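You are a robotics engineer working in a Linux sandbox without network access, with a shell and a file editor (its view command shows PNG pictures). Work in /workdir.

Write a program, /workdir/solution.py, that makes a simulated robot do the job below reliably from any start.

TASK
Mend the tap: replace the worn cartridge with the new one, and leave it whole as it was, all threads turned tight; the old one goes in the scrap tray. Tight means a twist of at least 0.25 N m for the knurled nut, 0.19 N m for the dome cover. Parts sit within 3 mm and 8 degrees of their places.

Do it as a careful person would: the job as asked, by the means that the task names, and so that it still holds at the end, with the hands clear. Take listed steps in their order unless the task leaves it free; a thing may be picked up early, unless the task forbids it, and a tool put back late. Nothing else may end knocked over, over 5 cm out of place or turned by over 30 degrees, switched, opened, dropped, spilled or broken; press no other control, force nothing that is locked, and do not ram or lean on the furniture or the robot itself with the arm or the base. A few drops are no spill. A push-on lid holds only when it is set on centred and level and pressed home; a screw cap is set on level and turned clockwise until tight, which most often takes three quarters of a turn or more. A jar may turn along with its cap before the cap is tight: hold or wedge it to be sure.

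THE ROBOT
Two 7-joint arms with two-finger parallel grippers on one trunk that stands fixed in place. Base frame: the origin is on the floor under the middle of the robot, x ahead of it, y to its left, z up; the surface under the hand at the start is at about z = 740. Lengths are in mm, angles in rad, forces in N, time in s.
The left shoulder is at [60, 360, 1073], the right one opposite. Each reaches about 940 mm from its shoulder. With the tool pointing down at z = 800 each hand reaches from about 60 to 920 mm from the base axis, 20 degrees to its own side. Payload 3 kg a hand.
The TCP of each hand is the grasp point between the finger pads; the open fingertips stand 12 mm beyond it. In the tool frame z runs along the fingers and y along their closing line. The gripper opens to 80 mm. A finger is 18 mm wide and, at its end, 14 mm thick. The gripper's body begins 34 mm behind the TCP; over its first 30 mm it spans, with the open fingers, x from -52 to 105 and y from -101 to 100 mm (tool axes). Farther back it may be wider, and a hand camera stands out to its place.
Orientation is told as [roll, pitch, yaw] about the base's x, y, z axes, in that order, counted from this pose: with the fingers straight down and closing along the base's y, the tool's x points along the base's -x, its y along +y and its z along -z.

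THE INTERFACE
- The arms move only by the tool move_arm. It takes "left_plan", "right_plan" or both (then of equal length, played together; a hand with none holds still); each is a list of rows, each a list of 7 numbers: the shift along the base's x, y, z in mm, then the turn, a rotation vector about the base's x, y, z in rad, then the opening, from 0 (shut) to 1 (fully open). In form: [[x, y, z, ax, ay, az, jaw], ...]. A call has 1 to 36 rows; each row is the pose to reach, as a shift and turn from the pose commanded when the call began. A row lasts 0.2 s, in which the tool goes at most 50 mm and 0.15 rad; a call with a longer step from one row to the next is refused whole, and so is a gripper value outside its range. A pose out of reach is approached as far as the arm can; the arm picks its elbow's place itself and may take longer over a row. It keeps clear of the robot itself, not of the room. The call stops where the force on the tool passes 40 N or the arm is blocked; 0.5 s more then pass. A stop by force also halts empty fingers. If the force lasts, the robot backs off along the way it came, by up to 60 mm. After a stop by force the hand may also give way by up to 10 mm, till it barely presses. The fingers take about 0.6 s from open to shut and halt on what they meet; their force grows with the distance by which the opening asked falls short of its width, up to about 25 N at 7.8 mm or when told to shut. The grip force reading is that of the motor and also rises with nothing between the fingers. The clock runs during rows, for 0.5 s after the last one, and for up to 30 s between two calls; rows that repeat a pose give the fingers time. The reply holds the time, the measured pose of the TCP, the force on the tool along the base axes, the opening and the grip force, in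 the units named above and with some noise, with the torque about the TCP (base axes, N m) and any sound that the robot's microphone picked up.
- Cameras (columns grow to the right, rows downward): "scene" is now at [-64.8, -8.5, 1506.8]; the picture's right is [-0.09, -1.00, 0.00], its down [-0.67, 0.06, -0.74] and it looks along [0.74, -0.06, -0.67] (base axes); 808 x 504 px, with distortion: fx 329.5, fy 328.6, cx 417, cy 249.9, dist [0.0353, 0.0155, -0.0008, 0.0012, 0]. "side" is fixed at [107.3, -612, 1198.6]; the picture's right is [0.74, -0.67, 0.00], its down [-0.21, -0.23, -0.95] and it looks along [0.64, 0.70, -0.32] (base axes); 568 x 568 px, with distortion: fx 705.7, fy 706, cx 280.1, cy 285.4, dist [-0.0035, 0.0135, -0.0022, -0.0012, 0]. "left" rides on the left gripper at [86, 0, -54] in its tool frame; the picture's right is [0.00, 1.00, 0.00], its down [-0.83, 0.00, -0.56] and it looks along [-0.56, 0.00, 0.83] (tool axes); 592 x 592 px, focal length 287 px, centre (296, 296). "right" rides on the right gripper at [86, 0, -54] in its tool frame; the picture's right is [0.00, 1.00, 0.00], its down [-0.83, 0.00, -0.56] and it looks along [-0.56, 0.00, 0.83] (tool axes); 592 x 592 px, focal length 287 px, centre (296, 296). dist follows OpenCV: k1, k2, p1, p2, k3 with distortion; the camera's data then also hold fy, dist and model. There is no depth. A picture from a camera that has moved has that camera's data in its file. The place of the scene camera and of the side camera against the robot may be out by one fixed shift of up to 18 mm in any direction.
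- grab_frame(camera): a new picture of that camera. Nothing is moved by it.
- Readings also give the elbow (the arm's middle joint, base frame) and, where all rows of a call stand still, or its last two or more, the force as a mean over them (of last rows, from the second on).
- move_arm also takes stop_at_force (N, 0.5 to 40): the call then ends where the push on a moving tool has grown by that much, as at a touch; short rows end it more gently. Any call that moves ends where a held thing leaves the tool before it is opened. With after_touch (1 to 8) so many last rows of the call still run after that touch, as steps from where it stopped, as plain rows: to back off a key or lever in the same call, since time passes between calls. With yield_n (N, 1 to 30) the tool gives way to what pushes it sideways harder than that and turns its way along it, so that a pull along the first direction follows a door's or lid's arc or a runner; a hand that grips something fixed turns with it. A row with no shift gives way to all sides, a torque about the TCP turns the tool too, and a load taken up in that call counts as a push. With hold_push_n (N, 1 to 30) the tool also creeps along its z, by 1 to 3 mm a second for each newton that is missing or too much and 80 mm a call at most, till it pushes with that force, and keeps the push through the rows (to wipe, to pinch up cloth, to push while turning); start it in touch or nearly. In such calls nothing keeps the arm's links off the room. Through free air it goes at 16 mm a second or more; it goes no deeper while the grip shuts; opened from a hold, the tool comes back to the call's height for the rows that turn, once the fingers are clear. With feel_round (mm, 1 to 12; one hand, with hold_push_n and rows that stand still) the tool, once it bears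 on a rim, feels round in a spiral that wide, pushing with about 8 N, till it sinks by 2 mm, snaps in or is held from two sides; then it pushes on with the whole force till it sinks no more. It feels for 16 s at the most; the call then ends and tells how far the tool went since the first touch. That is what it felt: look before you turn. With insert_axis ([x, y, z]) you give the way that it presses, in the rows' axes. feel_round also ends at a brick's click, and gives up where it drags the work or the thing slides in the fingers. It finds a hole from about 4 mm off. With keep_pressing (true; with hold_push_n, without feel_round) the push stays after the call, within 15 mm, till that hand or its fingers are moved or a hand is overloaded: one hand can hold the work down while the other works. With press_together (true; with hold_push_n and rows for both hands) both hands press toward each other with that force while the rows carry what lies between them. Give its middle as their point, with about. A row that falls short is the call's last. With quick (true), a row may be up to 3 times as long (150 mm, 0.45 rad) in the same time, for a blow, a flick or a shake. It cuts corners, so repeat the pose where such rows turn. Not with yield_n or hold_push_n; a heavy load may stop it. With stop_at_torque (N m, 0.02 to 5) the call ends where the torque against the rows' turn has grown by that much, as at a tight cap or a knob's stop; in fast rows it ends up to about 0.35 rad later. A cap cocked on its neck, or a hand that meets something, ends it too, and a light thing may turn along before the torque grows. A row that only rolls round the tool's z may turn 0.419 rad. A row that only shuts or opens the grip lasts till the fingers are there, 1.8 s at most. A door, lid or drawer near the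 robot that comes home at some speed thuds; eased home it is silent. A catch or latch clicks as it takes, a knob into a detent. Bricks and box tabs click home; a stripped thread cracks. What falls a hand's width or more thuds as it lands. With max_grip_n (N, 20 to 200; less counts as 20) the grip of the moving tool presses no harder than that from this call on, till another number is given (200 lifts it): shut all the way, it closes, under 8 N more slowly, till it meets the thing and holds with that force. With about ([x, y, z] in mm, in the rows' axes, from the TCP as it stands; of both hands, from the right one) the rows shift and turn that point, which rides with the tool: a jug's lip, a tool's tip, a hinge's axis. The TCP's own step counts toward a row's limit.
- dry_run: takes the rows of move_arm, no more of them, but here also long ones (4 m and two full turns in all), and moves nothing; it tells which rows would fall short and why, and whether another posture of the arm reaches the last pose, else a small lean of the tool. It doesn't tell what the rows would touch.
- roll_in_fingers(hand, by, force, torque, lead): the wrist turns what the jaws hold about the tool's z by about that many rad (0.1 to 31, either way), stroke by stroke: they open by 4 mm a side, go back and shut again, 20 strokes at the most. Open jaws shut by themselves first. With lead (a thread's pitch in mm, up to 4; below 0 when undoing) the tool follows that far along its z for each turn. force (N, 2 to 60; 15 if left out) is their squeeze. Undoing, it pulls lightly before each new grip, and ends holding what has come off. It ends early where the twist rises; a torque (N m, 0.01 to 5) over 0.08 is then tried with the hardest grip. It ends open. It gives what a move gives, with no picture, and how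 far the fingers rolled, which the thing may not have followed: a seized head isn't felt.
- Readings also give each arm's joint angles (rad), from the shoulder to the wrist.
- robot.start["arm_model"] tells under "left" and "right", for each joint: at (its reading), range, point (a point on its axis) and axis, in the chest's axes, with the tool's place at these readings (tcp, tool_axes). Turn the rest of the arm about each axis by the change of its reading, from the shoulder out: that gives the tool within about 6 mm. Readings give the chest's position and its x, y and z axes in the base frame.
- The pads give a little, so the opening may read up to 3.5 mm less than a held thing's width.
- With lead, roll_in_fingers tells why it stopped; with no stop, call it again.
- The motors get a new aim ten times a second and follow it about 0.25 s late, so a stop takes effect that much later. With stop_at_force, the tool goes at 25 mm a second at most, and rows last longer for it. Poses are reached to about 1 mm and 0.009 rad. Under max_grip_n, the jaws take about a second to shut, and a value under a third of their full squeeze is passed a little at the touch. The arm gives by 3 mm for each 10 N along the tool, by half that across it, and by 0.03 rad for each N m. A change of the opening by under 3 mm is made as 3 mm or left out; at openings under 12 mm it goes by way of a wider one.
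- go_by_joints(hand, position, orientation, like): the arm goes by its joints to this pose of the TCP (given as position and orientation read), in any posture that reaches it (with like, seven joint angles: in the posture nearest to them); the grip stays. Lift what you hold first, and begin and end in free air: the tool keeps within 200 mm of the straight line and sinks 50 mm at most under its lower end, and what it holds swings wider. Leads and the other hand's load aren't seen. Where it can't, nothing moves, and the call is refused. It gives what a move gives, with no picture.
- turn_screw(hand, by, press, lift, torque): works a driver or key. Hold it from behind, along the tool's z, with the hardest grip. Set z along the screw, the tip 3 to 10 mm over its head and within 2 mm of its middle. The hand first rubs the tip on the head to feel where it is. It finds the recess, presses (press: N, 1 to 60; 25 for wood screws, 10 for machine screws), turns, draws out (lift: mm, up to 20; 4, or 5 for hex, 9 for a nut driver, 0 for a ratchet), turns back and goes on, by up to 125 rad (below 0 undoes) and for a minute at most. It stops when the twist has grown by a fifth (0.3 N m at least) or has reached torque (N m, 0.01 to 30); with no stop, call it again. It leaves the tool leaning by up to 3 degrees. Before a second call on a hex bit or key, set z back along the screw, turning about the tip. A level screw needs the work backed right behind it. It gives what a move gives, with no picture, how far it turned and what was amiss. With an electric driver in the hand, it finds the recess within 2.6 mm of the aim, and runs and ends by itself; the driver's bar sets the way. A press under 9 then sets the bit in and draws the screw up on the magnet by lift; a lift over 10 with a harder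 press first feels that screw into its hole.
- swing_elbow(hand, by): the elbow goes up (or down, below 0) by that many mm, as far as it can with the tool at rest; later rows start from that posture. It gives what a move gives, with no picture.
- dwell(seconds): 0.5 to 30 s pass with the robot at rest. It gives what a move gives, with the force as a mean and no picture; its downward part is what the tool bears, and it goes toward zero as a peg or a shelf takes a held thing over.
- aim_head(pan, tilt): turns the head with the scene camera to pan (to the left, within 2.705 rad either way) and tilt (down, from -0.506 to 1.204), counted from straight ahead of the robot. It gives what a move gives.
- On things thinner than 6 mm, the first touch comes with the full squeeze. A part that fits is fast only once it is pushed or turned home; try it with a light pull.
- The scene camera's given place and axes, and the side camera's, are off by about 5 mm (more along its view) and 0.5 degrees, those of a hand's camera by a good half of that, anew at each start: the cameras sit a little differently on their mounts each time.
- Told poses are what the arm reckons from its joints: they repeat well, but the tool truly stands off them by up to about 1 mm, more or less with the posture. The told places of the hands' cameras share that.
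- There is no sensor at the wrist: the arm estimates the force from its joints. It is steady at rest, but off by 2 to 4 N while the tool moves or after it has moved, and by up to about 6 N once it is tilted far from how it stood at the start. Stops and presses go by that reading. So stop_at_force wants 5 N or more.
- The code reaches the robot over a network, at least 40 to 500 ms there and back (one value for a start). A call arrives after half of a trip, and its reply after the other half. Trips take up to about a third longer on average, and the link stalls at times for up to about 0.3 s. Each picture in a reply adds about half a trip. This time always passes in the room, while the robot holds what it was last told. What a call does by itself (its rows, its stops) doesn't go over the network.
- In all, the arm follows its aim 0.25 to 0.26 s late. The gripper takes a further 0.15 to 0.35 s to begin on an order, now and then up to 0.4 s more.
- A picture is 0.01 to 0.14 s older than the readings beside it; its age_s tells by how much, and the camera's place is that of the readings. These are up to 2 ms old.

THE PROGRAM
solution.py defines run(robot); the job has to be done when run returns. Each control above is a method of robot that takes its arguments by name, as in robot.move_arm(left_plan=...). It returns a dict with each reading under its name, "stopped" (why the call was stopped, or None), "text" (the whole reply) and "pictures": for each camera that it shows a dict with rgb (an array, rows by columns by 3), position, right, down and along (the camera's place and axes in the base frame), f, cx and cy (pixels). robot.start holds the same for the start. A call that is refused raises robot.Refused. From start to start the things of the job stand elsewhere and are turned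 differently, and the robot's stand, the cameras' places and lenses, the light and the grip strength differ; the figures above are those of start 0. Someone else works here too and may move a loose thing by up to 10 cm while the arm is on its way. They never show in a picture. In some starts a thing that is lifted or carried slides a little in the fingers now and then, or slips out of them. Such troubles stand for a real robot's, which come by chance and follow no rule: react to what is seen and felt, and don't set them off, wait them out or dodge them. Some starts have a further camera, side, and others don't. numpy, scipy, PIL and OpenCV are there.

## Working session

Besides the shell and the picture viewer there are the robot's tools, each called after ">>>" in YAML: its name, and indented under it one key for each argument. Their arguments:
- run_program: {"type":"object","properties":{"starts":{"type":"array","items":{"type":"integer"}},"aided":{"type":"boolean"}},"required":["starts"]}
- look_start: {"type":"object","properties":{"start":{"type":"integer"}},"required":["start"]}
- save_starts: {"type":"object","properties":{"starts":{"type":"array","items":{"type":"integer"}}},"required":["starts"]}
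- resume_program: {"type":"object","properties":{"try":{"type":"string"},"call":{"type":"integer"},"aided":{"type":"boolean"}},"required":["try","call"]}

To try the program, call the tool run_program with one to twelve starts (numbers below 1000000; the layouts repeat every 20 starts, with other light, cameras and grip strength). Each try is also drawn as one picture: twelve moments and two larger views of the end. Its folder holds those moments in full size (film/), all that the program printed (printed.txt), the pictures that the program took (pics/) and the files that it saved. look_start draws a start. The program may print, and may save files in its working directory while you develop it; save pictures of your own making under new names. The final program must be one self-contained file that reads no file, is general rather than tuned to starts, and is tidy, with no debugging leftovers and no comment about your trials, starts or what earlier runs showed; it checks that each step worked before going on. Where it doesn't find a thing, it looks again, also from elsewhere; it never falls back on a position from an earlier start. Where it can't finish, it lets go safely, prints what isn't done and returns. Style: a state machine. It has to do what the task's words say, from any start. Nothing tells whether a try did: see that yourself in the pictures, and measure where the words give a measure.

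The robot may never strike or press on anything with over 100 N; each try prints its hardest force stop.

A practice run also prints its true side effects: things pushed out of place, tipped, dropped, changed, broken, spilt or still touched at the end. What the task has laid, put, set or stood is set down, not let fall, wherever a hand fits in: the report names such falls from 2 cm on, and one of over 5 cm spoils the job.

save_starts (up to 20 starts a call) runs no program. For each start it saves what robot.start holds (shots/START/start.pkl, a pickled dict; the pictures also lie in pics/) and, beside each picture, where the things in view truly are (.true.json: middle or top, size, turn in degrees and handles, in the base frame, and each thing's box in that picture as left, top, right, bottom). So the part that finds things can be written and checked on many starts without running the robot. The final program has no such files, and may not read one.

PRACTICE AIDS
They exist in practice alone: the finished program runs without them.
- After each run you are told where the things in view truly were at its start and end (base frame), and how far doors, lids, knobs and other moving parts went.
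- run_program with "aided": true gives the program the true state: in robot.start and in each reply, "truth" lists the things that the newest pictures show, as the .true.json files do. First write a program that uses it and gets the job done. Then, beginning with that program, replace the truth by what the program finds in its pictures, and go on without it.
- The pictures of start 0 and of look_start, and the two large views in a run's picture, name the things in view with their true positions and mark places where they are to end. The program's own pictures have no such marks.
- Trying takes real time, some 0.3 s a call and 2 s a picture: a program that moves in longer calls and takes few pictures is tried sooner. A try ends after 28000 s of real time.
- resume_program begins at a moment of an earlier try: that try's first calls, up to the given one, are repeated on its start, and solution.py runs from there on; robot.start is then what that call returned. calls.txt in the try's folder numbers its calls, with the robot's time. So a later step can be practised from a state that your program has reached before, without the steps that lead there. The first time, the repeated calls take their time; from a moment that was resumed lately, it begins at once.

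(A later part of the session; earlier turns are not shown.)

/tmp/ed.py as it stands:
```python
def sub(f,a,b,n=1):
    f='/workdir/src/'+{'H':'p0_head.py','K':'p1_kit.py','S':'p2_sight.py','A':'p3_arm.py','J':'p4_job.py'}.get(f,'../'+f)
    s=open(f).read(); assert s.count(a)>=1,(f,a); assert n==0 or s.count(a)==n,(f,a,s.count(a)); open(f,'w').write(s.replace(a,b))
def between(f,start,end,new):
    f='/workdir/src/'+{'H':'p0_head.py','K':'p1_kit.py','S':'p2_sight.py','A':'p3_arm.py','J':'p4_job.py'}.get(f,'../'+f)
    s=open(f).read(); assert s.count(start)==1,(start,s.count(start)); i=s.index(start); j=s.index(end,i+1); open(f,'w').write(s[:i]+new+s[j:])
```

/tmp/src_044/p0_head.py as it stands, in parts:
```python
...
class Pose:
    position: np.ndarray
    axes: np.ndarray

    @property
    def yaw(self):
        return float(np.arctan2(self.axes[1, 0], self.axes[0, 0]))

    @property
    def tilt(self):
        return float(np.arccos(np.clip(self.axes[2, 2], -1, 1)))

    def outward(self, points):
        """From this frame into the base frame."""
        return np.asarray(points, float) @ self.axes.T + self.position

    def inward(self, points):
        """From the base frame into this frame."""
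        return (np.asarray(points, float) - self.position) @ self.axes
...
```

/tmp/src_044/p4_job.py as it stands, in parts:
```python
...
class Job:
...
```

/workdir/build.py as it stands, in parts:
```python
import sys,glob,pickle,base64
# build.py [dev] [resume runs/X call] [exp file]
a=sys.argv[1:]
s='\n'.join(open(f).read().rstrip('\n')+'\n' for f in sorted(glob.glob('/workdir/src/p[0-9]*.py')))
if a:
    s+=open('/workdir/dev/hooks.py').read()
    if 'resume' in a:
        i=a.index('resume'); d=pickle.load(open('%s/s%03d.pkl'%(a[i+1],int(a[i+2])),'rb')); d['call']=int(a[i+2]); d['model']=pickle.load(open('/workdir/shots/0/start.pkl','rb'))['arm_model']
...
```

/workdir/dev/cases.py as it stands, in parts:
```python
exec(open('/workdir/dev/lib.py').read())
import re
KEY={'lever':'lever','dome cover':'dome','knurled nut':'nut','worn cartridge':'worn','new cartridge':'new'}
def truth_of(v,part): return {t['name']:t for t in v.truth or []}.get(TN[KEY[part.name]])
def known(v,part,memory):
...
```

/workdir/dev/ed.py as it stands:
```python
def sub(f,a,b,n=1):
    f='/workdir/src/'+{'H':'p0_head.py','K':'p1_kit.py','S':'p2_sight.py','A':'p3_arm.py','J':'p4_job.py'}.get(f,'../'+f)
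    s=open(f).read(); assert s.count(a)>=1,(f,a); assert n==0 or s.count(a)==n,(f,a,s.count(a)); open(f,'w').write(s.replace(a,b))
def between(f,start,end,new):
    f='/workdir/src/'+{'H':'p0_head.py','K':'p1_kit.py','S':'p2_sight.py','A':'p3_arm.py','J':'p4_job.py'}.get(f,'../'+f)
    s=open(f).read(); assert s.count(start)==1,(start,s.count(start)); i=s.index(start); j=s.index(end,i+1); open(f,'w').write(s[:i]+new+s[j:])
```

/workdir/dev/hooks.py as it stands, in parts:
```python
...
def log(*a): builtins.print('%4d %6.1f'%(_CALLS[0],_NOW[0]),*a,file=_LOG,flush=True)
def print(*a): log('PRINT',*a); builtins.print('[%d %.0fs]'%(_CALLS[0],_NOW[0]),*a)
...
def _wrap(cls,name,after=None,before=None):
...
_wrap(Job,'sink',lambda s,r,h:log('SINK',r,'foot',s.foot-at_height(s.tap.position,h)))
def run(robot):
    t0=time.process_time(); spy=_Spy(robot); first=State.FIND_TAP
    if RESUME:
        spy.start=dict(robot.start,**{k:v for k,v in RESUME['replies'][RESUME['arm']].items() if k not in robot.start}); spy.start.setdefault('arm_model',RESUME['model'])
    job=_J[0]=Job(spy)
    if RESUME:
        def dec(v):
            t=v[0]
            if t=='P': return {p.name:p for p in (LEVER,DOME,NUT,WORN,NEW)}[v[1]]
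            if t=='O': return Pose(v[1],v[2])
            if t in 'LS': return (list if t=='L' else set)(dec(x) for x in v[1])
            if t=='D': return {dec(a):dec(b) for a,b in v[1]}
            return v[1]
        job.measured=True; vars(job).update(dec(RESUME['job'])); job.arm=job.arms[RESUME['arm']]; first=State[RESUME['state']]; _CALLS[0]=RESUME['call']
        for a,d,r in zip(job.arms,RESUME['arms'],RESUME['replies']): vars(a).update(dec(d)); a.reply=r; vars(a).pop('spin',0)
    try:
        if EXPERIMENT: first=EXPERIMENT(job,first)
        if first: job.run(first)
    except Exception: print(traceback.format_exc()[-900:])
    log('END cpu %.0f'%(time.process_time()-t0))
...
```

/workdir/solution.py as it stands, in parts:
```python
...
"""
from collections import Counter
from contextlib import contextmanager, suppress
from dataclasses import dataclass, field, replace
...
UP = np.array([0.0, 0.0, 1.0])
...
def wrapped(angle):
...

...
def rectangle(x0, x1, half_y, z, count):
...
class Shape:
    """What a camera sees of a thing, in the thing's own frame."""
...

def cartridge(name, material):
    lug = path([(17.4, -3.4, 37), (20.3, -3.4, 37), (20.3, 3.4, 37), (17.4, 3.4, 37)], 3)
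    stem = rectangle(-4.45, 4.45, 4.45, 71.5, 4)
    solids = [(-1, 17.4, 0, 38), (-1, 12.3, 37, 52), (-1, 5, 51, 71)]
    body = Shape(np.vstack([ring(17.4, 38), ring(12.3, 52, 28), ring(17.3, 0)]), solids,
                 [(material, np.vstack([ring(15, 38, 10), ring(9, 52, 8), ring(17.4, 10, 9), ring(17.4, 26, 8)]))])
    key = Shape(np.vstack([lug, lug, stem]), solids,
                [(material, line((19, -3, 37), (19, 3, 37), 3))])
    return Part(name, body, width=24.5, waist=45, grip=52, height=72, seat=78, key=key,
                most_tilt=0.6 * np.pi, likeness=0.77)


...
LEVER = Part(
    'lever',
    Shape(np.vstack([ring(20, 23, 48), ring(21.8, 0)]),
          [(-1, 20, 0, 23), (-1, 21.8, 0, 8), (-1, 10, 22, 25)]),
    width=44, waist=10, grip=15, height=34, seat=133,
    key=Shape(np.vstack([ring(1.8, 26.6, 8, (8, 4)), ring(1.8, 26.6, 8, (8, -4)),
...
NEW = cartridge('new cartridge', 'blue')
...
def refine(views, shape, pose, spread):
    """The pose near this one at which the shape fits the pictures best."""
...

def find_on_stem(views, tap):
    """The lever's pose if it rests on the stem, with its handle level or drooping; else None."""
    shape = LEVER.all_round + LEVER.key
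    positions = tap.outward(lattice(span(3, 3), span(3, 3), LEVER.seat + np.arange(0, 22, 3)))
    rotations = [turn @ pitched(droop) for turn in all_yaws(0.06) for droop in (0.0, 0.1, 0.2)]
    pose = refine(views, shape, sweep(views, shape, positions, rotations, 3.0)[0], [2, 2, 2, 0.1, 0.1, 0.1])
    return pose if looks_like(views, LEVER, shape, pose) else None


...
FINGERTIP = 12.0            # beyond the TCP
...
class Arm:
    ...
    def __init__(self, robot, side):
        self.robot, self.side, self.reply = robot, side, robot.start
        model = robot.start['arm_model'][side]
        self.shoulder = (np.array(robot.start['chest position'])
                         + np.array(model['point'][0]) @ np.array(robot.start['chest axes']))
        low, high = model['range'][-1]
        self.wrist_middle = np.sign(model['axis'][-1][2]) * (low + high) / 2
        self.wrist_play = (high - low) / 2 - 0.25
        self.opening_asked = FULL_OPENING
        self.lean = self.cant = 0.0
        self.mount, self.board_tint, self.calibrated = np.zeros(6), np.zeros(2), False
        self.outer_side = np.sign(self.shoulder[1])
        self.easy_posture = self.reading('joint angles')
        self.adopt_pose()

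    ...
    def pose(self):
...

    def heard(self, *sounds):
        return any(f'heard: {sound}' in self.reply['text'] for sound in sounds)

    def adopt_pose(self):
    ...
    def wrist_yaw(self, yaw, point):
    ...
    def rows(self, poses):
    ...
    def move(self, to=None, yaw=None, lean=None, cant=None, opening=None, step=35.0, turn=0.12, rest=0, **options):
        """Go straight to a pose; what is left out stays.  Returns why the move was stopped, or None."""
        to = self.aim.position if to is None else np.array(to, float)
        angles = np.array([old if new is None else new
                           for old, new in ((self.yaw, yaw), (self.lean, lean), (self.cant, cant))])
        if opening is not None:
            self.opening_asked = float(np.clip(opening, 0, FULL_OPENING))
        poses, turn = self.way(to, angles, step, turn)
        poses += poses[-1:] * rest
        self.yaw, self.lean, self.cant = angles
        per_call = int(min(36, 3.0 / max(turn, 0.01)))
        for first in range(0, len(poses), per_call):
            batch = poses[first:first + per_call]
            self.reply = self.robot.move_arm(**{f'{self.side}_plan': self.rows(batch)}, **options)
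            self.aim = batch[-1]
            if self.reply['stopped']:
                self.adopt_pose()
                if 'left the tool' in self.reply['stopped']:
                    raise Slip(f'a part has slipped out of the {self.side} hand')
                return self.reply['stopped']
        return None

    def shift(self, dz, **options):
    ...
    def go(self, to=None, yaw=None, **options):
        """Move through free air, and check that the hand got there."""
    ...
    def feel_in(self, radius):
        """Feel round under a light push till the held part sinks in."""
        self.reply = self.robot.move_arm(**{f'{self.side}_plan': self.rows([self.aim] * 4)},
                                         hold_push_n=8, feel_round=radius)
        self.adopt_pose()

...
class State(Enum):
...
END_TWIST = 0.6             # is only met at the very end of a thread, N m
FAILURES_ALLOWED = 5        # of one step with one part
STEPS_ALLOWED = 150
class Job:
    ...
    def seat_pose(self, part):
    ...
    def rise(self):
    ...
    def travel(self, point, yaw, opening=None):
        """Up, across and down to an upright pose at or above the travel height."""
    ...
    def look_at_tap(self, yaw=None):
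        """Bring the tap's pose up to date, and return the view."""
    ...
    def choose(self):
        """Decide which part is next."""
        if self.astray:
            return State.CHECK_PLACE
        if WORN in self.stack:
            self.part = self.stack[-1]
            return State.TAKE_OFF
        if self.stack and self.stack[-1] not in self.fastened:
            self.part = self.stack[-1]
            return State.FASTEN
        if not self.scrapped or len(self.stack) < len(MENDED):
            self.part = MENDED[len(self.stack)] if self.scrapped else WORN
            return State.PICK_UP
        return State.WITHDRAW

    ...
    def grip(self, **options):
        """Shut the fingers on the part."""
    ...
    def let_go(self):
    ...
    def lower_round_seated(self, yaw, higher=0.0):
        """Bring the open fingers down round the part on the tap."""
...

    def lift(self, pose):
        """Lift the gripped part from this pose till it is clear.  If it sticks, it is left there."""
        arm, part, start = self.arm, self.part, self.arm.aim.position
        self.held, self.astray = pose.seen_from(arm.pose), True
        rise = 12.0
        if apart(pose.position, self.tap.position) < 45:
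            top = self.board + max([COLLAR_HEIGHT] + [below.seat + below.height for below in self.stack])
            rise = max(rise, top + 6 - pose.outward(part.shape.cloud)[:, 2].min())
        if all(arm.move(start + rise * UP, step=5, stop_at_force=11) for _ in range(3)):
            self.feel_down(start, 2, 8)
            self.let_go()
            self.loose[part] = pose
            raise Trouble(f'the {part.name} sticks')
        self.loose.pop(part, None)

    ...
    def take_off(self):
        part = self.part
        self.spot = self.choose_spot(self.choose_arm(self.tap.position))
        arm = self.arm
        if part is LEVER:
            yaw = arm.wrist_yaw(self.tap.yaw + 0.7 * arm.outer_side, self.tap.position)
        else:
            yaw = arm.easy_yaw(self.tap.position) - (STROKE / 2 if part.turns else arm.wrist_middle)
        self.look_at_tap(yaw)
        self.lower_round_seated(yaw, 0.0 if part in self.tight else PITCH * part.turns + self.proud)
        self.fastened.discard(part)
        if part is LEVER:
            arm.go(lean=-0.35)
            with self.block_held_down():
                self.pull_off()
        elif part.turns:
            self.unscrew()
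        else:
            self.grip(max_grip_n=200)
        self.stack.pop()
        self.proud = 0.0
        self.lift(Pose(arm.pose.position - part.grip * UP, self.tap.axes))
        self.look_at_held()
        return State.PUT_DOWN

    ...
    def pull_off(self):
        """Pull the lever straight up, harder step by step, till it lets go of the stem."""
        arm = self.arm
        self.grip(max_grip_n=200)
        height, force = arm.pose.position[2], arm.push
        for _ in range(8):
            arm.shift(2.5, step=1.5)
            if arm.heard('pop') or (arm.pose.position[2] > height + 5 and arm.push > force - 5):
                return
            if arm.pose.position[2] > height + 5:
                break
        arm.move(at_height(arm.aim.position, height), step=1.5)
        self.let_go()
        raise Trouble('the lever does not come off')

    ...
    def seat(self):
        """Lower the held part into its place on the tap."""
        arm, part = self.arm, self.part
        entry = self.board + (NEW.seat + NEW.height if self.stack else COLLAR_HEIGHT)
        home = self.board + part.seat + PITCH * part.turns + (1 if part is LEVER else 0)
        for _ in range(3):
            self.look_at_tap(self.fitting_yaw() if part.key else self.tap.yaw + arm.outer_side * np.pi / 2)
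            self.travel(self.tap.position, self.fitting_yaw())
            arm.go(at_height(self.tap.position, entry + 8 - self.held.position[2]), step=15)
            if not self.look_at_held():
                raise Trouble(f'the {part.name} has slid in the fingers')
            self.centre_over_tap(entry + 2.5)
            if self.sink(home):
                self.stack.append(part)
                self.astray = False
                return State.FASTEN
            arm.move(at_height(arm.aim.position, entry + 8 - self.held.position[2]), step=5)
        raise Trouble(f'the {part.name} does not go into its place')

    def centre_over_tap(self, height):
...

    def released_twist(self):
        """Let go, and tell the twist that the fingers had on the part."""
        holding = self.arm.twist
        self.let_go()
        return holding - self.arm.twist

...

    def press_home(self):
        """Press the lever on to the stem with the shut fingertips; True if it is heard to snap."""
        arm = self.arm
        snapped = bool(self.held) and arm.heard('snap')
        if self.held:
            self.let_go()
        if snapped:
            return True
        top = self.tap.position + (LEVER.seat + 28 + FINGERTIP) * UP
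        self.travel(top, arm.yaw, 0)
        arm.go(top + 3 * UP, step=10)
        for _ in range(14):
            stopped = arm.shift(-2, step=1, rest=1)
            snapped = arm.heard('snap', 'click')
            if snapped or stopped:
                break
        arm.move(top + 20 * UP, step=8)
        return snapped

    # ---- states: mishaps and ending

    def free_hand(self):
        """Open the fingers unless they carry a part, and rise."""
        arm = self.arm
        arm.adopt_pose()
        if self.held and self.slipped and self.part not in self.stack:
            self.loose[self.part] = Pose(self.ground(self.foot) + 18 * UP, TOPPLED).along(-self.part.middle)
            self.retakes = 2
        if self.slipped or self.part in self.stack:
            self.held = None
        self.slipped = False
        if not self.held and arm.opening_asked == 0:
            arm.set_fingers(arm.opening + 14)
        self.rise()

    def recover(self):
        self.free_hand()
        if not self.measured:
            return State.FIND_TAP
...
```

```bash
cd /workdir && ls src; cat > /tmp/e46.py <<'EOF'
exec(open('/tmp/ed.py').read())
sub('H','from collections import Counter\n','import re\nfrom collections import Counter\n')
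# sounds
sub('A',"""        self.robot, self.side, self.reply = robot, side, robot.start
""","""        self.robot, self.side, self.reply = robot, side, robot.start
        self.sounds = ''
""")
sub('A',"""    def heard(self, *sounds):
        return any(f'heard: {sound}' in self.reply['text'] for sound in sounds)
""","""    def listen(self):
        \"\"\"Forget the sounds that came so far.\"\"\"
        self.sounds = ''

    def heard(self, *sounds):
        return any(sound in self.sounds for sound in sounds)

    def play(self, poses, **options):
        self.reply = self.robot.move_arm(**{f'{self.side}_plan': self.rows(poses)}, **options)
        self.sounds += ''.join(re.findall('heard:(.*)', self.reply['text']))
""")
sub('A',"""            self.reply = self.robot.move_arm(**{f'{self.side}_plan': self.rows(batch)}, **options)
""","""            self.play(batch, **options)
""")
sub('A',"""        self.reply = self.robot.move_arm(**{f'{self.side}_plan': self.rows([self.aim] * 4)},
                                         hold_push_n=8, feel_round=radius)
""","""        self.play([self.aim] * 4, hold_push_n=8, feel_round=radius)
""")
# stem
sub('K',"""def cartridge(name, material):
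""","""STEM = Shape(rectangle(-4.45, 4.45, 4.45, 71.5, 8))


def cartridge(name, material):
""")
sub('S',"""def find_on_stem(views, tap):
""","""def stem_turn(view, seat):
    \"\"\"By how much a seated cartridge is turned against this pose: the mean of a fit to all of it and to its stem.\"\"\"
    whole = refine([view], NEW.whole, seat, [1, 1, 3, 0, 0, 0.1])
    stem = refine([view], STEM, whole, [1, 1, 3, 0, 0, 0.1])
    return np.mean([wrapped(pose.yaw - seat.yaw) for pose in (whole, stem)])


def find_on_stem(views, tap):
""")
sub('J',"""        if part is LEVER:
            yaw = arm.wrist_yaw(self.tap.yaw + 0.7 * arm.outer_side, self.tap.position)
""","""        if part is LEVER:
            yaw = self.lever_yaw()
""")
sub('J',"""    def lift(self, pose):
""","""    def lever_yaw(self):
        \"\"\"A yaw at which the fingers take the hub of the lever on the tap, clear of its handle.\"\"\"
        return self.arm.wrist_yaw(self.tap.yaw + 0.7 * self.arm.outer_side, self.tap.position)

    def lift(self, pose):
""")
sub('J',"""        height, force = arm.pose.position[2], arm.push
""","""        height, force = arm.pose.position[2], arm.push
        arm.listen()
""")
sub('J',"""            self.centre_over_tap(entry + 2.5)
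""","""            self.centre_over_tap(entry + 2.5)
            arm.listen()
""")
sub('J',"""            return State.TAKE_OFF
        self.fastened.add(part)
""","""            return State.TAKE_OFF
        if part is NEW:
            self.straighten()
        self.fastened.add(part)
""")
sub('J',"""    def released_twist(self):
""","""    def straighten(self):
        \"\"\"Turn the seated cartridge to the middle of its play: on a stem that is askew the lever jams.\"\"\"
        arm = self.arm
        for _ in range(3):
            askew = stem_turn(self.look_at_tap(), self.seat_pose(NEW))
            if abs(askew) < STEM_PLAY:
                return
            self.lower_round_seated(arm.yaw)
            self.grip(max_grip_n=200)
            arm.move(yaw=arm.yaw - askew, rest=1)
            self.let_go()

    def released_twist(self):
""")
between('J',"    def press_home(self):","    # ---- states: mishaps and ending","""    def press_home(self):
        \"\"\"Press the lever on till it has snapped and stays under a light pull; True if it does.\"\"\"
        arm = self.arm
        if self.held:
            self.let_go()
        for pull in (2.0, 1.5, 1.5, 1.5):
            self.press_lever()
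            if arm.heard('snap', 'click') and self.bears_pull(pull):
                return True
            print('The lever has not caught; it is pressed again.')
            arm.listen()
        return False

    def press_lever(self):
        \"\"\"Press on the lever's hub with the shut fingertips, harder step by step.\"\"\"
        arm = self.arm
        top = self.tap.position + (LEVER.seat + 28 + FINGERTIP) * UP
        self.travel(top, arm.yaw, 0)
        arm.go(top + 3 * UP, step=10)
        for _ in range(14):
            if arm.shift(-2, step=1, rest=1) or (arm.heard('snap', 'click') and arm.push > FIRM_PRESS):
                break
        arm.move(top + 20 * UP, step=4)

    def bears_pull(self, pull):
        \"\"\"Whether the lever stays on its stem while the hand tries to rise with it by so much.\"\"\"
        arm = self.arm
        self.lower_round_seated(self.lever_yaw())
        self.grip(max_grip_n=200)
        height = arm.pose.position[2]
        arm.shift(pull, step=1, rest=1)
        risen = arm.pose.position[2] - height
        arm.shift(-pull)
        self.let_go()
        self.rise()
        return risen < 0.5 and not arm.heard('pop')

""")
sub('J',"""FAILURES_ALLOWED = 5""","""STEM_PLAY = 0.03            # by which the cartridge may stand turned against the tap
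FIRM_PRESS = 25.0           # on the lever, even if it snaps sooner
FAILURES_ALLOWED = 5""")
EOF
python /tmp/e46.py && python build.py && python -m pyflakes solution.py; diff dev/solution_044.py solution.py | head -220; awk 'length>120' solution.py
```

```text
p0_head.py
p1_kit.py
p2_sight.py
p3_arm.py
p4_job.py
2104 lines
7a8
> import re
234a236,238
> STEM = Shape(rectangle(-4.45, 4.45, 4.45, 71.5, 8))
> 
> 
684a689,695
> def stem_turn(view, seat):
>     """By how much a seated cartridge is turned against this pose: the mean of a fit to all of it and to its stem."""
>     whole = refine([view], NEW.whole, seat, [1, 1, 3, 0, 0, 0.1])
>     stem = refine([view], STEM, whole, [1, 1, 3, 0, 0, 0.1])
>     return np.mean([wrapped(pose.yaw - seat.yaw) for pose in (whole, stem)])
> 
> 
813a825
>         self.sounds = ''
850a863,866
>     def listen(self):
>         """Forget the sounds that came so far."""
>         self.sounds = ''
> 
852c868,872
<         return any(f'heard: {sound}' in self.reply['text'] for sound in sounds)
---
>         return any(sound in self.sounds for sound in sounds)
> 
>     def play(self, poses, **options):
>         self.reply = self.robot.move_arm(**{f'{self.side}_plan': self.rows(poses)}, **options)
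>         self.sounds += ''.join(re.findall('heard:(.*)', self.reply['text']))
912c932
<             self.reply = self.robot.move_arm(**{f'{self.side}_plan': self.rows(batch)}, **options)
---
>             self.play(batch, **options)
941,942c961
<         self.reply = self.robot.move_arm(**{f'{self.side}_plan': self.rows([self.aim] * 4)},
<                                          hold_push_n=8, feel_round=radius)
---
>         self.play([self.aim] * 4, hold_push_n=8, feel_round=radius)
987a1007,1008
> STEM_PLAY = 0.03            # by which the cartridge may stand turned against the tap
> FIRM_PRESS = 25.0           # on the lever, even if it snaps sooner
1513a1535,1538
>     def lever_yaw(self):
>         """A yaw at which the fingers take the hub of the lever on the tap, clear of its handle."""
>         return self.arm.wrist_yaw(self.tap.yaw + 0.7 * self.arm.outer_side, self.tap.position)
> 
1536c1561
<             yaw = arm.wrist_yaw(self.tap.yaw + 0.7 * arm.outer_side, self.tap.position)
---
>             yaw = self.lever_yaw()
1584a1610
>         arm.listen()
1876a1903
>             arm.listen()
1917a1945,1946
>         if part is NEW:
>             self.straighten()
1930a1960,1971
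>     def straighten(self):
>         """Turn the seated cartridge to the middle of its play: on a stem that is askew the lever jams."""
>         arm = self.arm
>         for _ in range(3):
>             askew = stem_turn(self.look_at_tap(), self.seat_pose(NEW))
>             if abs(askew) < STEM_PLAY:
>                 return
>             self.lower_round_seated(arm.yaw)
>             self.grip(max_grip_n=200)
>             arm.move(yaw=arm.yaw - askew, rest=1)
>             self.let_go()
> 
1984c2025
<         """Press the lever on to the stem with the shut fingertips; True if it is heard to snap."""
---
>         """Press the lever on till it has snapped and stays under a light pull; True if it does."""
1986d2026
<         snapped = bool(self.held) and arm.heard('snap')
1989,1990c2029,2039
<         if snapped:
<             return True
---
>         for pull in (2.0, 1.5, 1.5, 1.5):
>             self.press_lever()
>             if arm.heard('snap', 'click') and self.bears_pull(pull):
>                 return True
>             print('The lever has not caught; it is pressed again.')
>             arm.listen()
>         return False
> 
>     def press_lever(self):
>         """Press on the lever's hub with the shut fingertips, harder step by step."""
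>         arm = self.arm
1995,1997c2044
<             stopped = arm.shift(-2, step=1, rest=1)
<             snapped = arm.heard('snap', 'click')
<             if snapped or stopped:
---
>             if arm.shift(-2, step=1, rest=1) or (arm.heard('snap', 'click') and arm.push > FIRM_PRESS):
1999,2000c2046,2059
<         arm.move(top + 20 * UP, step=8)
<         return snapped
---
>         arm.move(top + 20 * UP, step=4)
> 
>     def bears_pull(self, pull):
>         """Whether the lever stays on its stem while the hand tries to rise with it by so much."""
>         arm = self.arm
>         self.lower_round_seated(self.lever_yaw())
>         self.grip(max_grip_n=200)
>         height = arm.pose.position[2]
>         arm.shift(pull, step=1, rest=1)
>         risen = arm.pose.position[2] - height
>         arm.shift(-pull)
>         self.let_go()
>         self.rise()
>         return risen < 0.5 and not arm.heard('pop')
python3.13: No module named pyflakes
```

```bash
cd /workdir && cat > /tmp/e47.py <<'EOF'
exec(open('/tmp/ed.py').read())
sub('A',"""        return any(sound in self.sounds for sound in sounds)
""","""        \"\"\"Which of these sounds came last, or None.\"\"\"
        return next(reversed(re.findall('|'.join(sounds), self.sounds)), None)
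""")
sub('J',"if arm.heard('snap', 'click') and self.bears_pull(pull):","if self.snapped and self.bears_pull(pull):")
sub('J',"(arm.heard('snap', 'click') and arm.push > FIRM_PRESS)","(self.snapped and arm.push > FIRM_PRESS)")
sub('J',"return risen < 0.5 and not arm.heard('pop')","return risen < 0.5 and self.snapped")
sub('J',"""    def press_home(self):
""","""    @property
    def snapped(self):
        \"\"\"Whether the lever was heard to snap on, and not to pop off since.\"\"\"
        return self.arm.heard('snap', 'pop') == 'snap'

    def press_home(self):
""")
EOF
python /tmp/e47.py && python - <<'EOF'
s=open('/workdir/dev/hooks.py').read()
if '_st=stem_turn' not in s:
    s=s.replace("def run(robot):","""_st=stem_turn
def stem_turn(view,seat):
    r=_st(view,seat); log('STEM %.1f true %s'%(np.degrees(r),(_T['new cartridge']['yaw']-_T['old mixer tap']['yaw']) if 'new cartridge' in _T else None)); return r
_wrap(Job,'bears_pull',lambda s,r,p:log('PULL',p,r,repr(s.arm.sounds)))
def run(robot):""")
    open('/workdir/dev/hooks.py','w').write(s)
EOF
cat dev/x5.py | head -60; ls runs/041_start2/s*.pkl | tr '\n' ' '; grep -n STATE runs/041_start2/log.txt | tail -22; for r in 041_start8 041_start9 041_start16; do grep "STATE SEAT new" runs/$r/log.txt; done
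```

```text
# fault injection: drops at random moments of carries
def _exp(job,first):
    rng=np.random.default_rng(int(abs(sum(job.robot.start['left_position']))*1000+abs(sum(job.robot.start['right_position']))*7)+SEED)
    left=Counter({p:1 for p in (LEVER,DOME,NUT,WORN,NEW) if rng.random()<RATE}); busy=[False]
    mv=Arm.move
    def move(arm,to=None,yaw=None,**o):
        if not busy[0] and job.held and arm is job.arm and to is not None and left[job.part]>0 and job.part not in job.stack and 'turn' not in o and np.linalg.norm(to-arm.aim.position)>20 and rng.random()<0.3:
            left[job.part]-=1; busy[0]=True
            try:
                sh=rng.uniform(.3,1); p=arm.aim.position+sh*(to-arm.aim.position)
                mv(arm,p,**{k:v for k,v in o.items() if k in('step','stop_at_force')})
                tilt=np.zeros(2)
                if p[2]>job.board+195 and rng.random()<.6:
                    tilt=rng.normal(0,.35,2).clip(-.45,.45); mv(arm,lean=tilt[0],cant=tilt[1])
                mv(arm,opening=arm.opening+10,rest=2); job.robot.dwell(seconds=1) if 0 else None
                mv(arm,lean=0.,cant=0.) if tilt.any() else None
                print('INJECT',job.part.name,'at',job.tap.inward(p),'tilt',np.round(tilt,2).tolist())
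            finally: busy[0]=False
            raise Slip('injected')
        return mv(arm,to,yaw,**o)
    Arm.move=move
    return first
EXPERIMENT=_exp; SEED=3; RATE=0.45
runs/041_start2/s000.pkl runs/041_start2/s004.pkl runs/041_start2/s026.pkl runs/041_start2/s047.pkl runs/041_start2/s073.pkl runs/041_start2/s086.pkl runs/041_start2/s089.pkl runs/041_start2/s133.pkl runs/041_start2/s137.pkl runs/041_start2/s146.pkl runs/041_start2/s202.pkl runs/041_start2/s203.pkl runs/041_start2/s209.pkl runs/041_start2/s224.pkl runs/041_start2/s236.pkl runs/041_start2/s239.pkl runs/041_start2/s248.pkl runs/041_start2/s263.pkl runs/041_start2/s269.pkl runs/041_start2/s283.pkl runs/041_start2/s286.pkl runs/041_start2/s287.pkl runs/041_start2/s296.pkl runs/041_start2/s308.pkl runs/041_start2/s318.pkl runs/041_start2/s323.pkl runs/041_start2/s335.pkl runs/041_start2/s345.pkl runs/041_start2/s400.pkl runs/041_start2/s412.pkl runs/041_start2/s422.pkl runs/041_start2/s462.pkl runs/041_start2/s474.pkl runs/041_start2/s485.pkl runs/041_start2/s501.pkl 321: 283  421.7 STATE SEAT new cartridge left
326: 286  425.4 STATE RECOVER new cartridge left
328: 287  426.2 STATE CHOOSE new cartridge left
329: 287  426.2 STATE CHECK_PLACE new cartridge left
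338: 296  440.2 STATE CHOOSE new cartridge left
339: 296  440.2 STATE PICK_UP new cartridge left
353: 308  451.2 STATE SEAT new cartridge left
366: 318  468.8 STATE FASTEN new cartridge left
372: 323  472.9 STATE CHOOSE new cartridge left
373: 323  472.9 STATE PICK_UP knurled nut left
387: 335  486.2 STATE SEAT knurled nut left
400: 345  507.0 STATE FASTEN knurled nut left
467: 400  588.6 STATE CHOOSE knurled nut left
468: 400  588.6 STATE PICK_UP dome cover left
482: 412  601.9 STATE SEAT dome cover left
495: 422  622.7 STATE FASTEN dome cover left
544: 462  679.8 STATE CHOOSE dome cover left
545: 462  679.8 STATE PICK_UP lever left
559: 474  693.0 STATE SEAT lever left
573: 485  708.8 STATE FASTEN lever left
590: 501  725.6 STATE CHOOSE lever left
591: 501  725.6 STATE WITHDRAW lever left
 259  371.5 STATE SEAT new cartridge left
 309  485.1 STATE SEAT new cartridge right
 279  482.8 STATE SEAT new cartridge left
```

```bash
cd /workdir && cat > dev/x12.py <<'EOF'
# cartridge seated askew on purpose; straightening on or off
def _exp(job,first):
    rng=np.random.default_rng(int(abs(sum(job.robot.start['left_position']))*1000+abs(sum(job.robot.start['right_position']))*7)+1)
    off=rng.choice([-1,1,1])*np.radians(4.2); on=rng.random()<.5
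    print('EXP offset %.1f straighten %s'%(np.degrees(off),on))
    fy=Job.fitting_yaw; n=[0]
    def fitting_yaw(s): return fy(s)+(off if s.part is NEW and n[0]<1 else 0)
    Job.fitting_yaw=fitting_yaw
    sh=Job.sits_home
    def sits_home(s,p):
        n[0]+=p is NEW
        return sh(s,p) or (p is NEW and not on)
    Job.sits_home=sits_home
    if not on: Job.straighten=lambda s:stem_turn(s.look_at_tap(),s.seat_pose(NEW))
    return first
EXPERIMENT=_exp
EOF
python build.py dev exp dev/x12.py
```

```text
2234 lines
```

>>> run_program:
  starts: [8,13,19,9,0,1,2,5,6,11,16,18]
  aided: true

```text
start 8: the program ran to its end; ended at 824 s after 583 calls; force stops 0; side effects: none; picture: runs/049_start8/film.png
truly, at the start (base frame, mm): new cartridge middle [572.0, -47.0, 788.0], turned 48.0 degrees; dome cover middle [590.0, 145.0, 869.0], turned -90.0 degrees; mixer lever middle [551.0, 145.0, 902.0], turned -90.0 degrees; scrap top [570.0, -185.0, 756.0], turned -90.0 degrees; scrap tray middle [570.0, -185.0, 766.0], turned -90.0 degrees; grey work shorts middle [799.0, -129.0, 773.0], its own corners (two of the hem, then the upper outer ends) [[753.0, -119.0, 741.0], [762.0, -248.0, 741.0], [866.0, -247.0, 746.0], [892.0, -99.0, 742.0]], the middle of its top edge [819.0, -205.0, 741.0], 18% lying open; tap leaflet middle [844.0, 243.0, 873.0], turned -90.0 degrees; old mixer tap middle [526.0, 145.0, 810.0], turned -90.0 degrees
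truly, at the end (base frame, mm): new cartridge middle [592.0, 143.0, 866.0], turned -92.0 degrees; dome cover middle [593.0, 143.0, 869.0], turned 13.0 degrees; mixer lever middle [554.0, 144.0, 902.0], turned -91.0 degrees; worn cartridge middle [567.0, -185.0, 792.0], turned -137.0 degrees; scrap top [571.0, -186.0, 756.0], turned -90.0 degrees; folded work shorts middle [552.0, -486.0, 764.0], turned -89.0 degrees; folded work shorts middle [534.0, -500.0, 748.0], turned -91.0 degrees
[0 0s] EXP offset 4.2 straighten True
[330 479s] FASTEN: row 1 steps farther than a row can; nothing moved
[416 601s] The knurled nut is tight at 0.66 N m.
[508 727s] The dome cover is tight at 0.83 N m.
[559 790s] The lever has not caught; it is pressed again.
[583 824s] The tap is mended.

start 13: the program ran to its end; ended at 868 s after 637 calls; force stops 1, the hardest at 40 N; side effects: none; picture: runs/049_start13/film.png
truly, at the start (base frame, mm): new cartridge middle [465.0, -184.0, 788.0], turned -12.0 degrees; dome cover middle [640.0, 45.0, 869.0], turned -90.0 degrees; mixer lever middle [601.0, 45.0, 902.0], turned -90.0 degrees; scrap top [579.0, -144.0, 756.0], turned 83.0 degrees; scrap tray middle [579.0, -144.0, 766.0], turned 83.0 degrees; old mixer tap middle [576.0, 45.0, 810.0], turned -90.0 degrees; grey work shorts middle [849.0, -229.0, 773.0], its own corners (two of the hem, then the upper outer ends) [[803.0, -219.0, 741.0], [812.0, -348.0, 741.0], [916.0, -348.0, 746.0], [942.0, -199.0, 742.0]], the middle of its top edge [869.0, -305.0, 741.0], 18% lying open; tap leaflet middle [885.0, 154.0, 873.0], turned -88.0 degrees; tap kit board middle [570.0, 45.0, 746.0], turned -90.0 degrees
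truly, at the end (base frame, mm): new cartridge middle [641.0, 45.0, 866.0], turned -90.0 degrees; dome cover middle [642.0, 46.0, 869.0], turned 6.0 degrees; mixer lever middle [602.0, 45.0, 902.0], turned -90.0 degrees; worn cartridge middle [580.0, -142.0, 792.0], turned -130.0 degrees; scrap top [579.0, -144.0, 756.0], turned 83.0 degrees; folded work shorts middle [602.0, -586.0, 764.0], turned -89.0 degrees; folded work shorts middle [584.0, -601.0, 748.0], turned -91.0 degrees
[0 0s] EXP offset -4.2 straighten True
[308 438s] SEAT: the knurled nut has slid in the fingers
[444 611s] The knurled nut is tight at 0.89 N m.
[462 632s] SEAT: a part has slipped out of the left hand
[580 791s] The dome cover is tight at 0.82 N m.
[637 868s] The tap is mended.

start 19: the program ran to its end; ended at 848 s after 576 calls; force stops 0; side effects: none; picture: runs/049_start19/film.png
truly, at the start (base frame, mm): new cartridge middle [552.0, -157.0, 788.0], turned 135.0 degrees; dome cover middle [690.0, 95.0, 869.0], turned -90.0 degrees; mixer lever middle [651.0, 95.0, 902.0], turned -90.0 degrees; scrap top [687.0, -138.0, 756.0], turned -161.0 degrees; scrap tray middle [687.0, -138.0, 766.0], turned -161.0 degrees; old mixer tap middle [626.0, 95.0, 810.0], turned -90.0 degrees; tap kit board middle [620.0, 95.0, 746.0], turned -90.0 degrees
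truly, at the end (base frame, mm): new cartridge middle [688.0, 94.0, 866.0], turned -91.0 degrees; dome cover middle [690.0, 94.0, 869.0], turned -55.0 degrees; mixer lever middle [651.0, 94.0, 902.0], turned -90.0 degrees; worn cartridge middle [688.0, -140.0, 792.0], turned -91.0 degrees; scrap top [687.0, -139.0, 756.0], turned -161.0 degrees; folded work shorts middle [652.0, -536.0, 764.0], turned -89.0 degrees; folded work shorts middle [634.0, -551.0, 748.0], turned -91.0 degrees
[0 0s] EXP offset 4.2 straighten True
[419 635s] The knurled nut is tight at 0.73 N m.
[494 746s] The dome cover is tight at 0.94 N m.
[576 848s] The tap is mended.

start 9: the program ran to its end; ended at 834 s after 535 calls; force stops 0; side effects: none; picture: runs/049_start9/film.png
truly, at the start (base frame, mm): new cartridge middle [688.0, -99.0, 788.0], turned -125.0 degrees; dome cover middle [690.0, 95.0, 869.0], turned -90.0 degrees; mixer lever middle [651.0, 95.0, 902.0], turned -90.0 degrees; scrap top [670.0, -235.0, 756.0], turned -90.0 degrees; scrap tray middle [670.0, -235.0, 766.0], turned -90.0 degrees; old mixer tap middle [626.0, 95.0, 810.0], turned -90.0 degrees; tap kit board middle [620.0, 95.0, 746.0], turned -90.0 degrees; grey work shorts middle [899.0, -179.0, 773.0], its own corners (two of the hem, then the upper outer ends) [[853.0, -169.0, 741.0], [862.0, -298.0, 741.0], [966.0, -298.0, 746.0], [992.0, -149.0, 742.0]], the middle of its top edge [919.0, -255.0, 741.0], 18% lying open; folded work shorts middle [652.0, -536.0, 764.0], turned -89.0 degrees
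truly, at the end (base frame, mm): new cartridge middle [690.0, 94.0, 866.0], turned -92.0 degrees; dome cover middle [691.0, 94.0, 869.0], turned 14.0 degrees; mixer lever middle [652.0, 95.0, 902.0], turned -92.0 degrees; worn cartridge middle [667.0, -235.0, 792.0], turned -126.0 degrees; scrap top [670.0, -235.0, 756.0], turned -90.0 degrees; folded work shorts middle [652.0, -536.0, 764.0], turned -89.0 degrees; folded work shorts middle [634.0, -551.0, 748.0], turned -91.0 degrees
[0 0s] EXP offset 4.2 straighten True
[387 612s] The knurled nut is tight at 0.61 N m.
[480 758s] The dome cover is tight at 0.76 N m.
[535 834s] The tap is mended.

start 0: the program ran to its end; ended at 1132 s after 623 calls; force stops 0; side effects: none; picture: runs/049_start0/film.png
truly, at the start (base frame, mm): new cartridge middle [652.0, -59.0, 788.0], turned 171.0 degrees; dome cover middle [690.0, 95.0, 869.0], turned -90.0 degrees; mixer lever middle [651.0, 95.0, 902.0], turned -90.0 degrees; scrap top [670.0, -235.0, 756.0], turned -90.0 degrees; scrap tray middle [670.0, -235.0, 766.0], turned -90.0 degrees; grey work shorts middle [899.0, -179.0, 773.0], its own corners (two of the hem, then the upper outer ends) [[853.0, -169.0, 741.0], [862.0, -298.0, 741.0], [966.0, -298.0, 746.0], [992.0, -149.0, 742.0]], the middle of its top edge [919.0, -255.0, 741.0], 18% lying open; old mixer tap middle [626.0, 95.0, 810.0], turned -90.0 degrees; tap kit board middle [620.0, 95.0, 746.0], turned -90.0 degrees
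truly, at the end (base frame, mm): new cartridge middle [689.0, 94.0, 866.0], turned -91.0 degrees; dome cover middle [691.0, 94.0, 869.0], turned -56.0 degrees; mixer lever middle [651.0, 93.0, 902.0], turned -89.0 degrees; worn cartridge middle [665.0, -234.0, 792.0], turned -125.0 degrees; scrap top [670.0, -235.0, 756.0], turned -90.0 degrees; folded work shorts middle [652.0, -536.0, 764.0], turned -89.0 degrees; folded work shorts middle [634.0, -551.0, 748.0], turned -91.0 degrees
[0 0s] EXP offset -4.2 straighten True
[477 878s] The knurled nut is tight at 0.58 N m.
[568 1038s] The dome cover is tight at 0.67 N m.
[623 1131s] The tap is mended.

start 1: the program ran to its end; ended at 887 s after 574 calls; force stops 0; side effects: none; picture: runs/049_start1/film.png
truly, at the start (base frame, mm): new cartridge middle [721.0, -97.0, 788.0], turned -50.0 degrees; dome cover middle [690.0, 45.0, 869.0], turned -90.0 degrees; mixer lever middle [651.0, 45.0, 902.0], turned -90.0 degrees; scrap top [670.0, -285.0, 756.0], turned -90.0 degrees; scrap tray middle [670.0, -285.0, 766.0], turned -90.0 degrees; old mixer tap middle [626.0, 45.0, 810.0], turned -90.0 degrees; grey work shorts middle [899.0, -229.0, 773.0], its own corners (two of the hem, then the upper outer ends) [[853.0, -219.0, 741.0], [862.0, -348.0, 741.0], [966.0, -348.0, 746.0], [992.0, -199.0, 742.0]], the middle of its top edge [919.0, -305.0, 741.0], 18% lying open
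truly, at the end (base frame, mm): new cartridge middle [691.0, 43.0, 866.0], turned -91.0 degrees; dome cover middle [692.0, 43.0, 869.0], turned 15.0 degrees; mixer lever middle [653.0, 44.0, 902.0], turned -91.0 degrees; worn cartridge middle [671.0, -283.0, 792.0], turned -123.0 degrees; scrap top [670.0, -286.0, 756.0], turned -90.0 degrees; folded work shorts middle [652.0, -586.0, 764.0], turned -89.0 degrees; folded work shorts middle [634.0, -601.0, 748.0], turned -91.0 degrees
[0 0s] EXP offset 4.2 straighten True
[420 659s] The knurled nut is tight at 0.62 N m.
[518 810s] The dome cover is tight at 0.78 N m.
[574 887s] The tap is mended.

start 2: the program ran to its end; ended at 781 s after 545 calls; force stops 0; side effects: none; picture: runs/049_start2/film.png
truly, at the start (base frame, mm): new cartridge middle [510.0, -59.0, 788.0], turned 30.0 degrees; dome cover middle [640.0, 145.0, 869.0], turned -90.0 degrees; mixer lever middle [601.0, 145.0, 902.0], turned -90.0 degrees; scrap top [620.0, -185.0, 756.0], turned -90.0 degrees; scrap tray middle [620.0, -185.0, 766.0], turned -90.0 degrees; grey work shorts middle [849.0, -129.0, 773.0], its own corners (two of the hem, then the upper outer ends) [[803.0, -119.0, 741.0], [812.0, -248.0, 741.0], [916.0, -247.0, 746.0], [942.0, -99.0, 742.0]], the middle of its top edge [869.0, -205.0, 741.0], 18% lying open; old mixer tap middle [576.0, 145.0, 810.0], turned -90.0 degrees; folded work shorts middle [602.0, -486.0, 764.0], turned -89.0 degrees; tap kit board middle [570.0, 145.0, 746.0], turned -90.0 degrees
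truly, at the end (base frame, mm): new cartridge middle [642.0, 145.0, 866.0], turned -90.0 degrees; dome cover middle [642.0, 144.0, 869.0], turned 14.0 degrees; mixer lever middle [603.0, 144.0, 902.0], turned -90.0 degrees; worn cartridge middle [603.0, -171.0, 792.0], turned -93.0 degrees; scrap top [621.0, -185.0, 756.0], turned -90.0 degrees; folded work shorts middle [602.0, -486.0, 764.0], turned -89.0 degrees; folded work shorts middle [584.0, -500.0, 748.0], turned -91.0 degrees
[0 0s] EXP offset 4.2 straighten True
[401 588s] The knurled nut is tight at 0.73 N m.
[493 713s] The dome cover is tight at 1.03 N m.
[545 781s] The tap is mended.

start 5: the program ran to its end; ended at 3580 s after 1526 calls; force stops 0; side effects: mt lever on the floor; picture: runs/049_start5/film.png
truly, at the start (base frame, mm): new cartridge middle [565.0, -155.0, 788.0], turned 151.0 degrees; dome cover middle [690.0, 95.0, 869.0], turned -90.0 degrees; mixer lever middle [651.0, 95.0, 902.0], turned -90.0 degrees; scrap top [670.0, -235.0, 756.0], turned -90.0 degrees; old mixer tap middle [626.0, 95.0, 810.0], turned -90.0 degrees; tap kit board middle [620.0, 95.0, 746.0], turned -90.0 degrees; scrap tray middle [670.0, -235.0, 766.0], turned -90.0 degrees
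truly, at the end (base frame, mm): new cartridge middle [689.0, 95.0, 866.0], turned -86.0 degrees; dome cover middle [690.0, 95.0, 869.0], turned -56.0 degrees; mixer lever middle [669.0, 486.0, 28.0], turned -161.0 degrees; worn cartridge middle [670.0, -233.0, 792.0], turned -126.0 degrees; scrap top [670.0, -235.0, 756.0], turned -90.0 degrees; folded work shorts middle [652.0, -536.0, 764.0], turned -89.0 degrees; folded work shorts middle [634.0, -550.0, 748.0], turned -91.0 degrees
[0 0s] EXP offset 4.2 straighten False
[350 623s] SEAT: the new cartridge does not go into its place
[495 832s] The knurled nut is tight at 0.64 N m.
[514 854s] SEAT: a part has slipped out of the left hand
[584 965s] The dome cover is tight at 0.67 N m.
[602 984s] SEAT: a part has slipped out of the left hand
[754 1396s] CHECK_PLACE: the lever is not to be found
[906 1820s] CHECK_PLACE: the lever is not to be found
[1060 2256s] CHECK_PLACE: the lever is not to be found
[1211 2676s] CHECK_PLACE: the lever is not to be found
[1370 3129s] CHECK_PLACE: the lever is not to be found
[1525 3568s] CHECK_PLACE: the lever is not to be found
[1526 3580s] Not done: the lever is not fast in its place.

start 6: the program ran to its end; ended at 738 s after 529 calls; force stops 0; side effects: none; picture: runs/049_start6/film.png
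truly, at the start (base frame, mm): new cartridge middle [434.0, 36.0, 788.0], turned -102.0 degrees; dome cover middle [590.0, 245.0, 869.0], turned -90.0 degrees; mixer lever middle [551.0, 245.0, 902.0], turned -90.0 degrees; scrap top [570.0, 43.0, 756.0], turned -46.0 degrees; old mixer tap middle [526.0, 245.0, 810.0], turned -90.0 degrees; scrap tray middle [570.0, 43.0, 766.0], turned -46.0 degrees; tap kit board middle [520.0, 245.0, 746.0], turned -90.0 degrees
truly, at the end (base frame, mm): new cartridge middle [592.0, 245.0, 866.0], turned -94.0 degrees; dome cover middle [593.0, 245.0, 869.0], turned 12.0 degrees; mixer lever middle [553.0, 248.0, 902.0], turned -94.0 degrees; worn cartridge middle [567.0, 42.0, 792.0], turned -124.0 degrees; scrap top [571.0, 43.0, 756.0], turned -46.0 degrees; folded work shorts middle [552.0, -386.0, 764.0], turned -89.0 degrees; folded work shorts middle [534.0, -400.0, 748.0], turned -91.0 degrees; old mixer tap middle [528.0, 245.0, 810.0], turned -90.0 degrees; tap kit board middle [521.0, 245.0, 746.0], turned -90.0 degrees
[0 0s] EXP offset -4.2 straighten True
[373 535s] The knurled nut is tight at 0.62 N m.
[460 655s] The dome cover is tight at 0.64 N m.
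[504 705s] The lever has not caught; it is pressed again.
[529 738s] The tap is mended.

start 11: the program ran to its end; ended at 850 s after 517 calls; force stops 0; side effects: none; picture: runs/049_start11/film.png
truly, at the start (base frame, mm): new cartridge middle [610.0, 30.0, 788.0], turned -74.0 degrees; dome cover middle [590.0, 195.0, 869.0], turned -90.0 degrees; mixer lever middle [551.0, 195.0, 902.0], turned -90.0 degrees; scrap top [495.0, -70.0, 756.0], turned 76.0 degrees; scrap tray middle [495.0, -70.0, 766.0], turned 76.0 degrees; old mixer tap middle [526.0, 195.0, 810.0], turned -90.0 degrees; tap leaflet middle [852.0, 273.0, 873.0], turned -88.0 degrees; tap kit board middle [520.0, 195.0, 746.0], turned -90.0 degrees
truly, at the end (base frame, mm): new cartridge middle [590.0, 194.0, 866.0], turned -86.0 degrees; dome cover middle [592.0, 194.0, 869.0], turned 14.0 degrees; mixer lever middle [553.0, 192.0, 902.0], turned -86.0 degrees; worn cartridge middle [492.0, -66.0, 792.0], turned -142.0 degrees; scrap top [495.0, -70.0, 756.0], turned 76.0 degrees; folded work shorts middle [552.0, -436.0, 764.0], turned -89.0 degrees; folded work shorts middle [534.0, -450.0, 748.0], turned -91.0 degrees
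[0 0s] EXP offset 4.2 straighten False
[388 635s] The knurled nut is tight at 0.75 N m.
[451 744s] The dome cover is tight at 0.91 N m.
[492 810s] The lever has not caught; it is pressed again.
[517 849s] The tap is mended.

start 16: the program ran to its end; ended at 1032 s after 622 calls; force stops 0; side effects: none; picture: runs/049_start16/film.png
truly, at the start (base frame, mm): new cartridge middle [419.0, -59.0, 788.0], turned 125.0 degrees; dome cover middle [540.0, 95.0, 869.0], turned -90.0 degrees; mixer lever middle [501.0, 95.0, 902.0], turned -90.0 degrees; scrap top [440.0, -185.0, 756.0], turned -87.0 degrees; grey work shorts middle [749.0, -179.0, 773.0], its own corners (two of the hem, then the upper outer ends) [[703.0, -169.0, 741.0], [712.0, -298.0, 741.0], [816.0, -298.0, 746.0], [842.0, -149.0, 742.0]], the middle of its top edge [769.0, -255.0, 741.0], 18% lying open; scrap tray middle [440.0, -185.0, 766.0], turned -87.0 degrees; old mixer tap middle [476.0, 95.0, 810.0], turned -90.0 degrees; tap leaflet middle [799.0, 171.0, 873.0], turned -75.0 degrees
truly, at the end (base frame, mm): new cartridge middle [541.0, 94.0, 866.0], turned -87.0 degrees; dome cover middle [542.0, 94.0, 869.0], turned 15.0 degrees; mixer lever middle [503.0, 95.0, 902.0], turned -91.0 degrees; worn cartridge middle [441.0, -182.0, 792.0], turned -129.0 degrees; scrap top [441.0, -185.0, 756.0], turned -87.0 degrees; folded work shorts middle [502.0, -536.0, 764.0], turned -89.0 degrees; folded work shorts middle [484.0, -551.0, 748.0], turned -91.0 degrees
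[0 0s] EXP offset 4.2 straighten False
[442 740s] The knurled nut is tight at 0.63 N m.
[545 911s] The dome cover is tight at 0.74 N m.
[597 990s] The lever has not caught; it is pressed again.
[622 1032s] The tap is mended.

start 18: the program ran to its end; ended at 729 s after 494 calls; force stops 0; side effects: none; picture: runs/049_start18/film.png
truly, at the start (base frame, mm): new cartridge middle [688.0, -10.0, 788.0], turned 157.0 degrees; dome cover middle [690.0, 195.0, 869.0], turned -90.0 degrees; mixer lever middle [651.0, 195.0, 902.0], turned -90.0 degrees; worn cartridge middle [689.0, 195.0, 866.0], turned -90.0 degrees; scrap top [670.0, -135.0, 756.0], turned -90.0 degrees; old mixer tap middle [626.0, 195.0, 810.0], turned -90.0 degrees; tap kit board middle [620.0, 195.0, 746.0], turned -90.0 degrees; tap leaflet middle [897.0, 311.0, 873.0], turned -90.0 degrees; scrap tray middle [670.0, -135.0, 766.0], turned -90.0 degrees
truly, at the end (base frame, mm): new cartridge middle [689.0, 195.0, 866.0], turned -90.0 degrees; dome cover middle [691.0, 195.0, 869.0], turned 16.0 degrees; mixer lever middle [651.0, 196.0, 902.0], turned -91.0 degrees; worn cartridge middle [651.0, -121.0, 792.0], turned -149.0 degrees; scrap top [670.0, -135.0, 756.0], turned -90.0 degrees; folded work shorts middle [652.0, -436.0, 764.0], turned -89.0 degrees; folded work shorts middle [634.0, -451.0, 748.0], turned -91.0 degrees
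[0 0s] EXP offset 4.2 straighten True
[368 559s] The knurled nut is tight at 0.72 N m.
[439 659s] The dome cover is tight at 0.79 N m.
[494 729s] The tap is mended.
```

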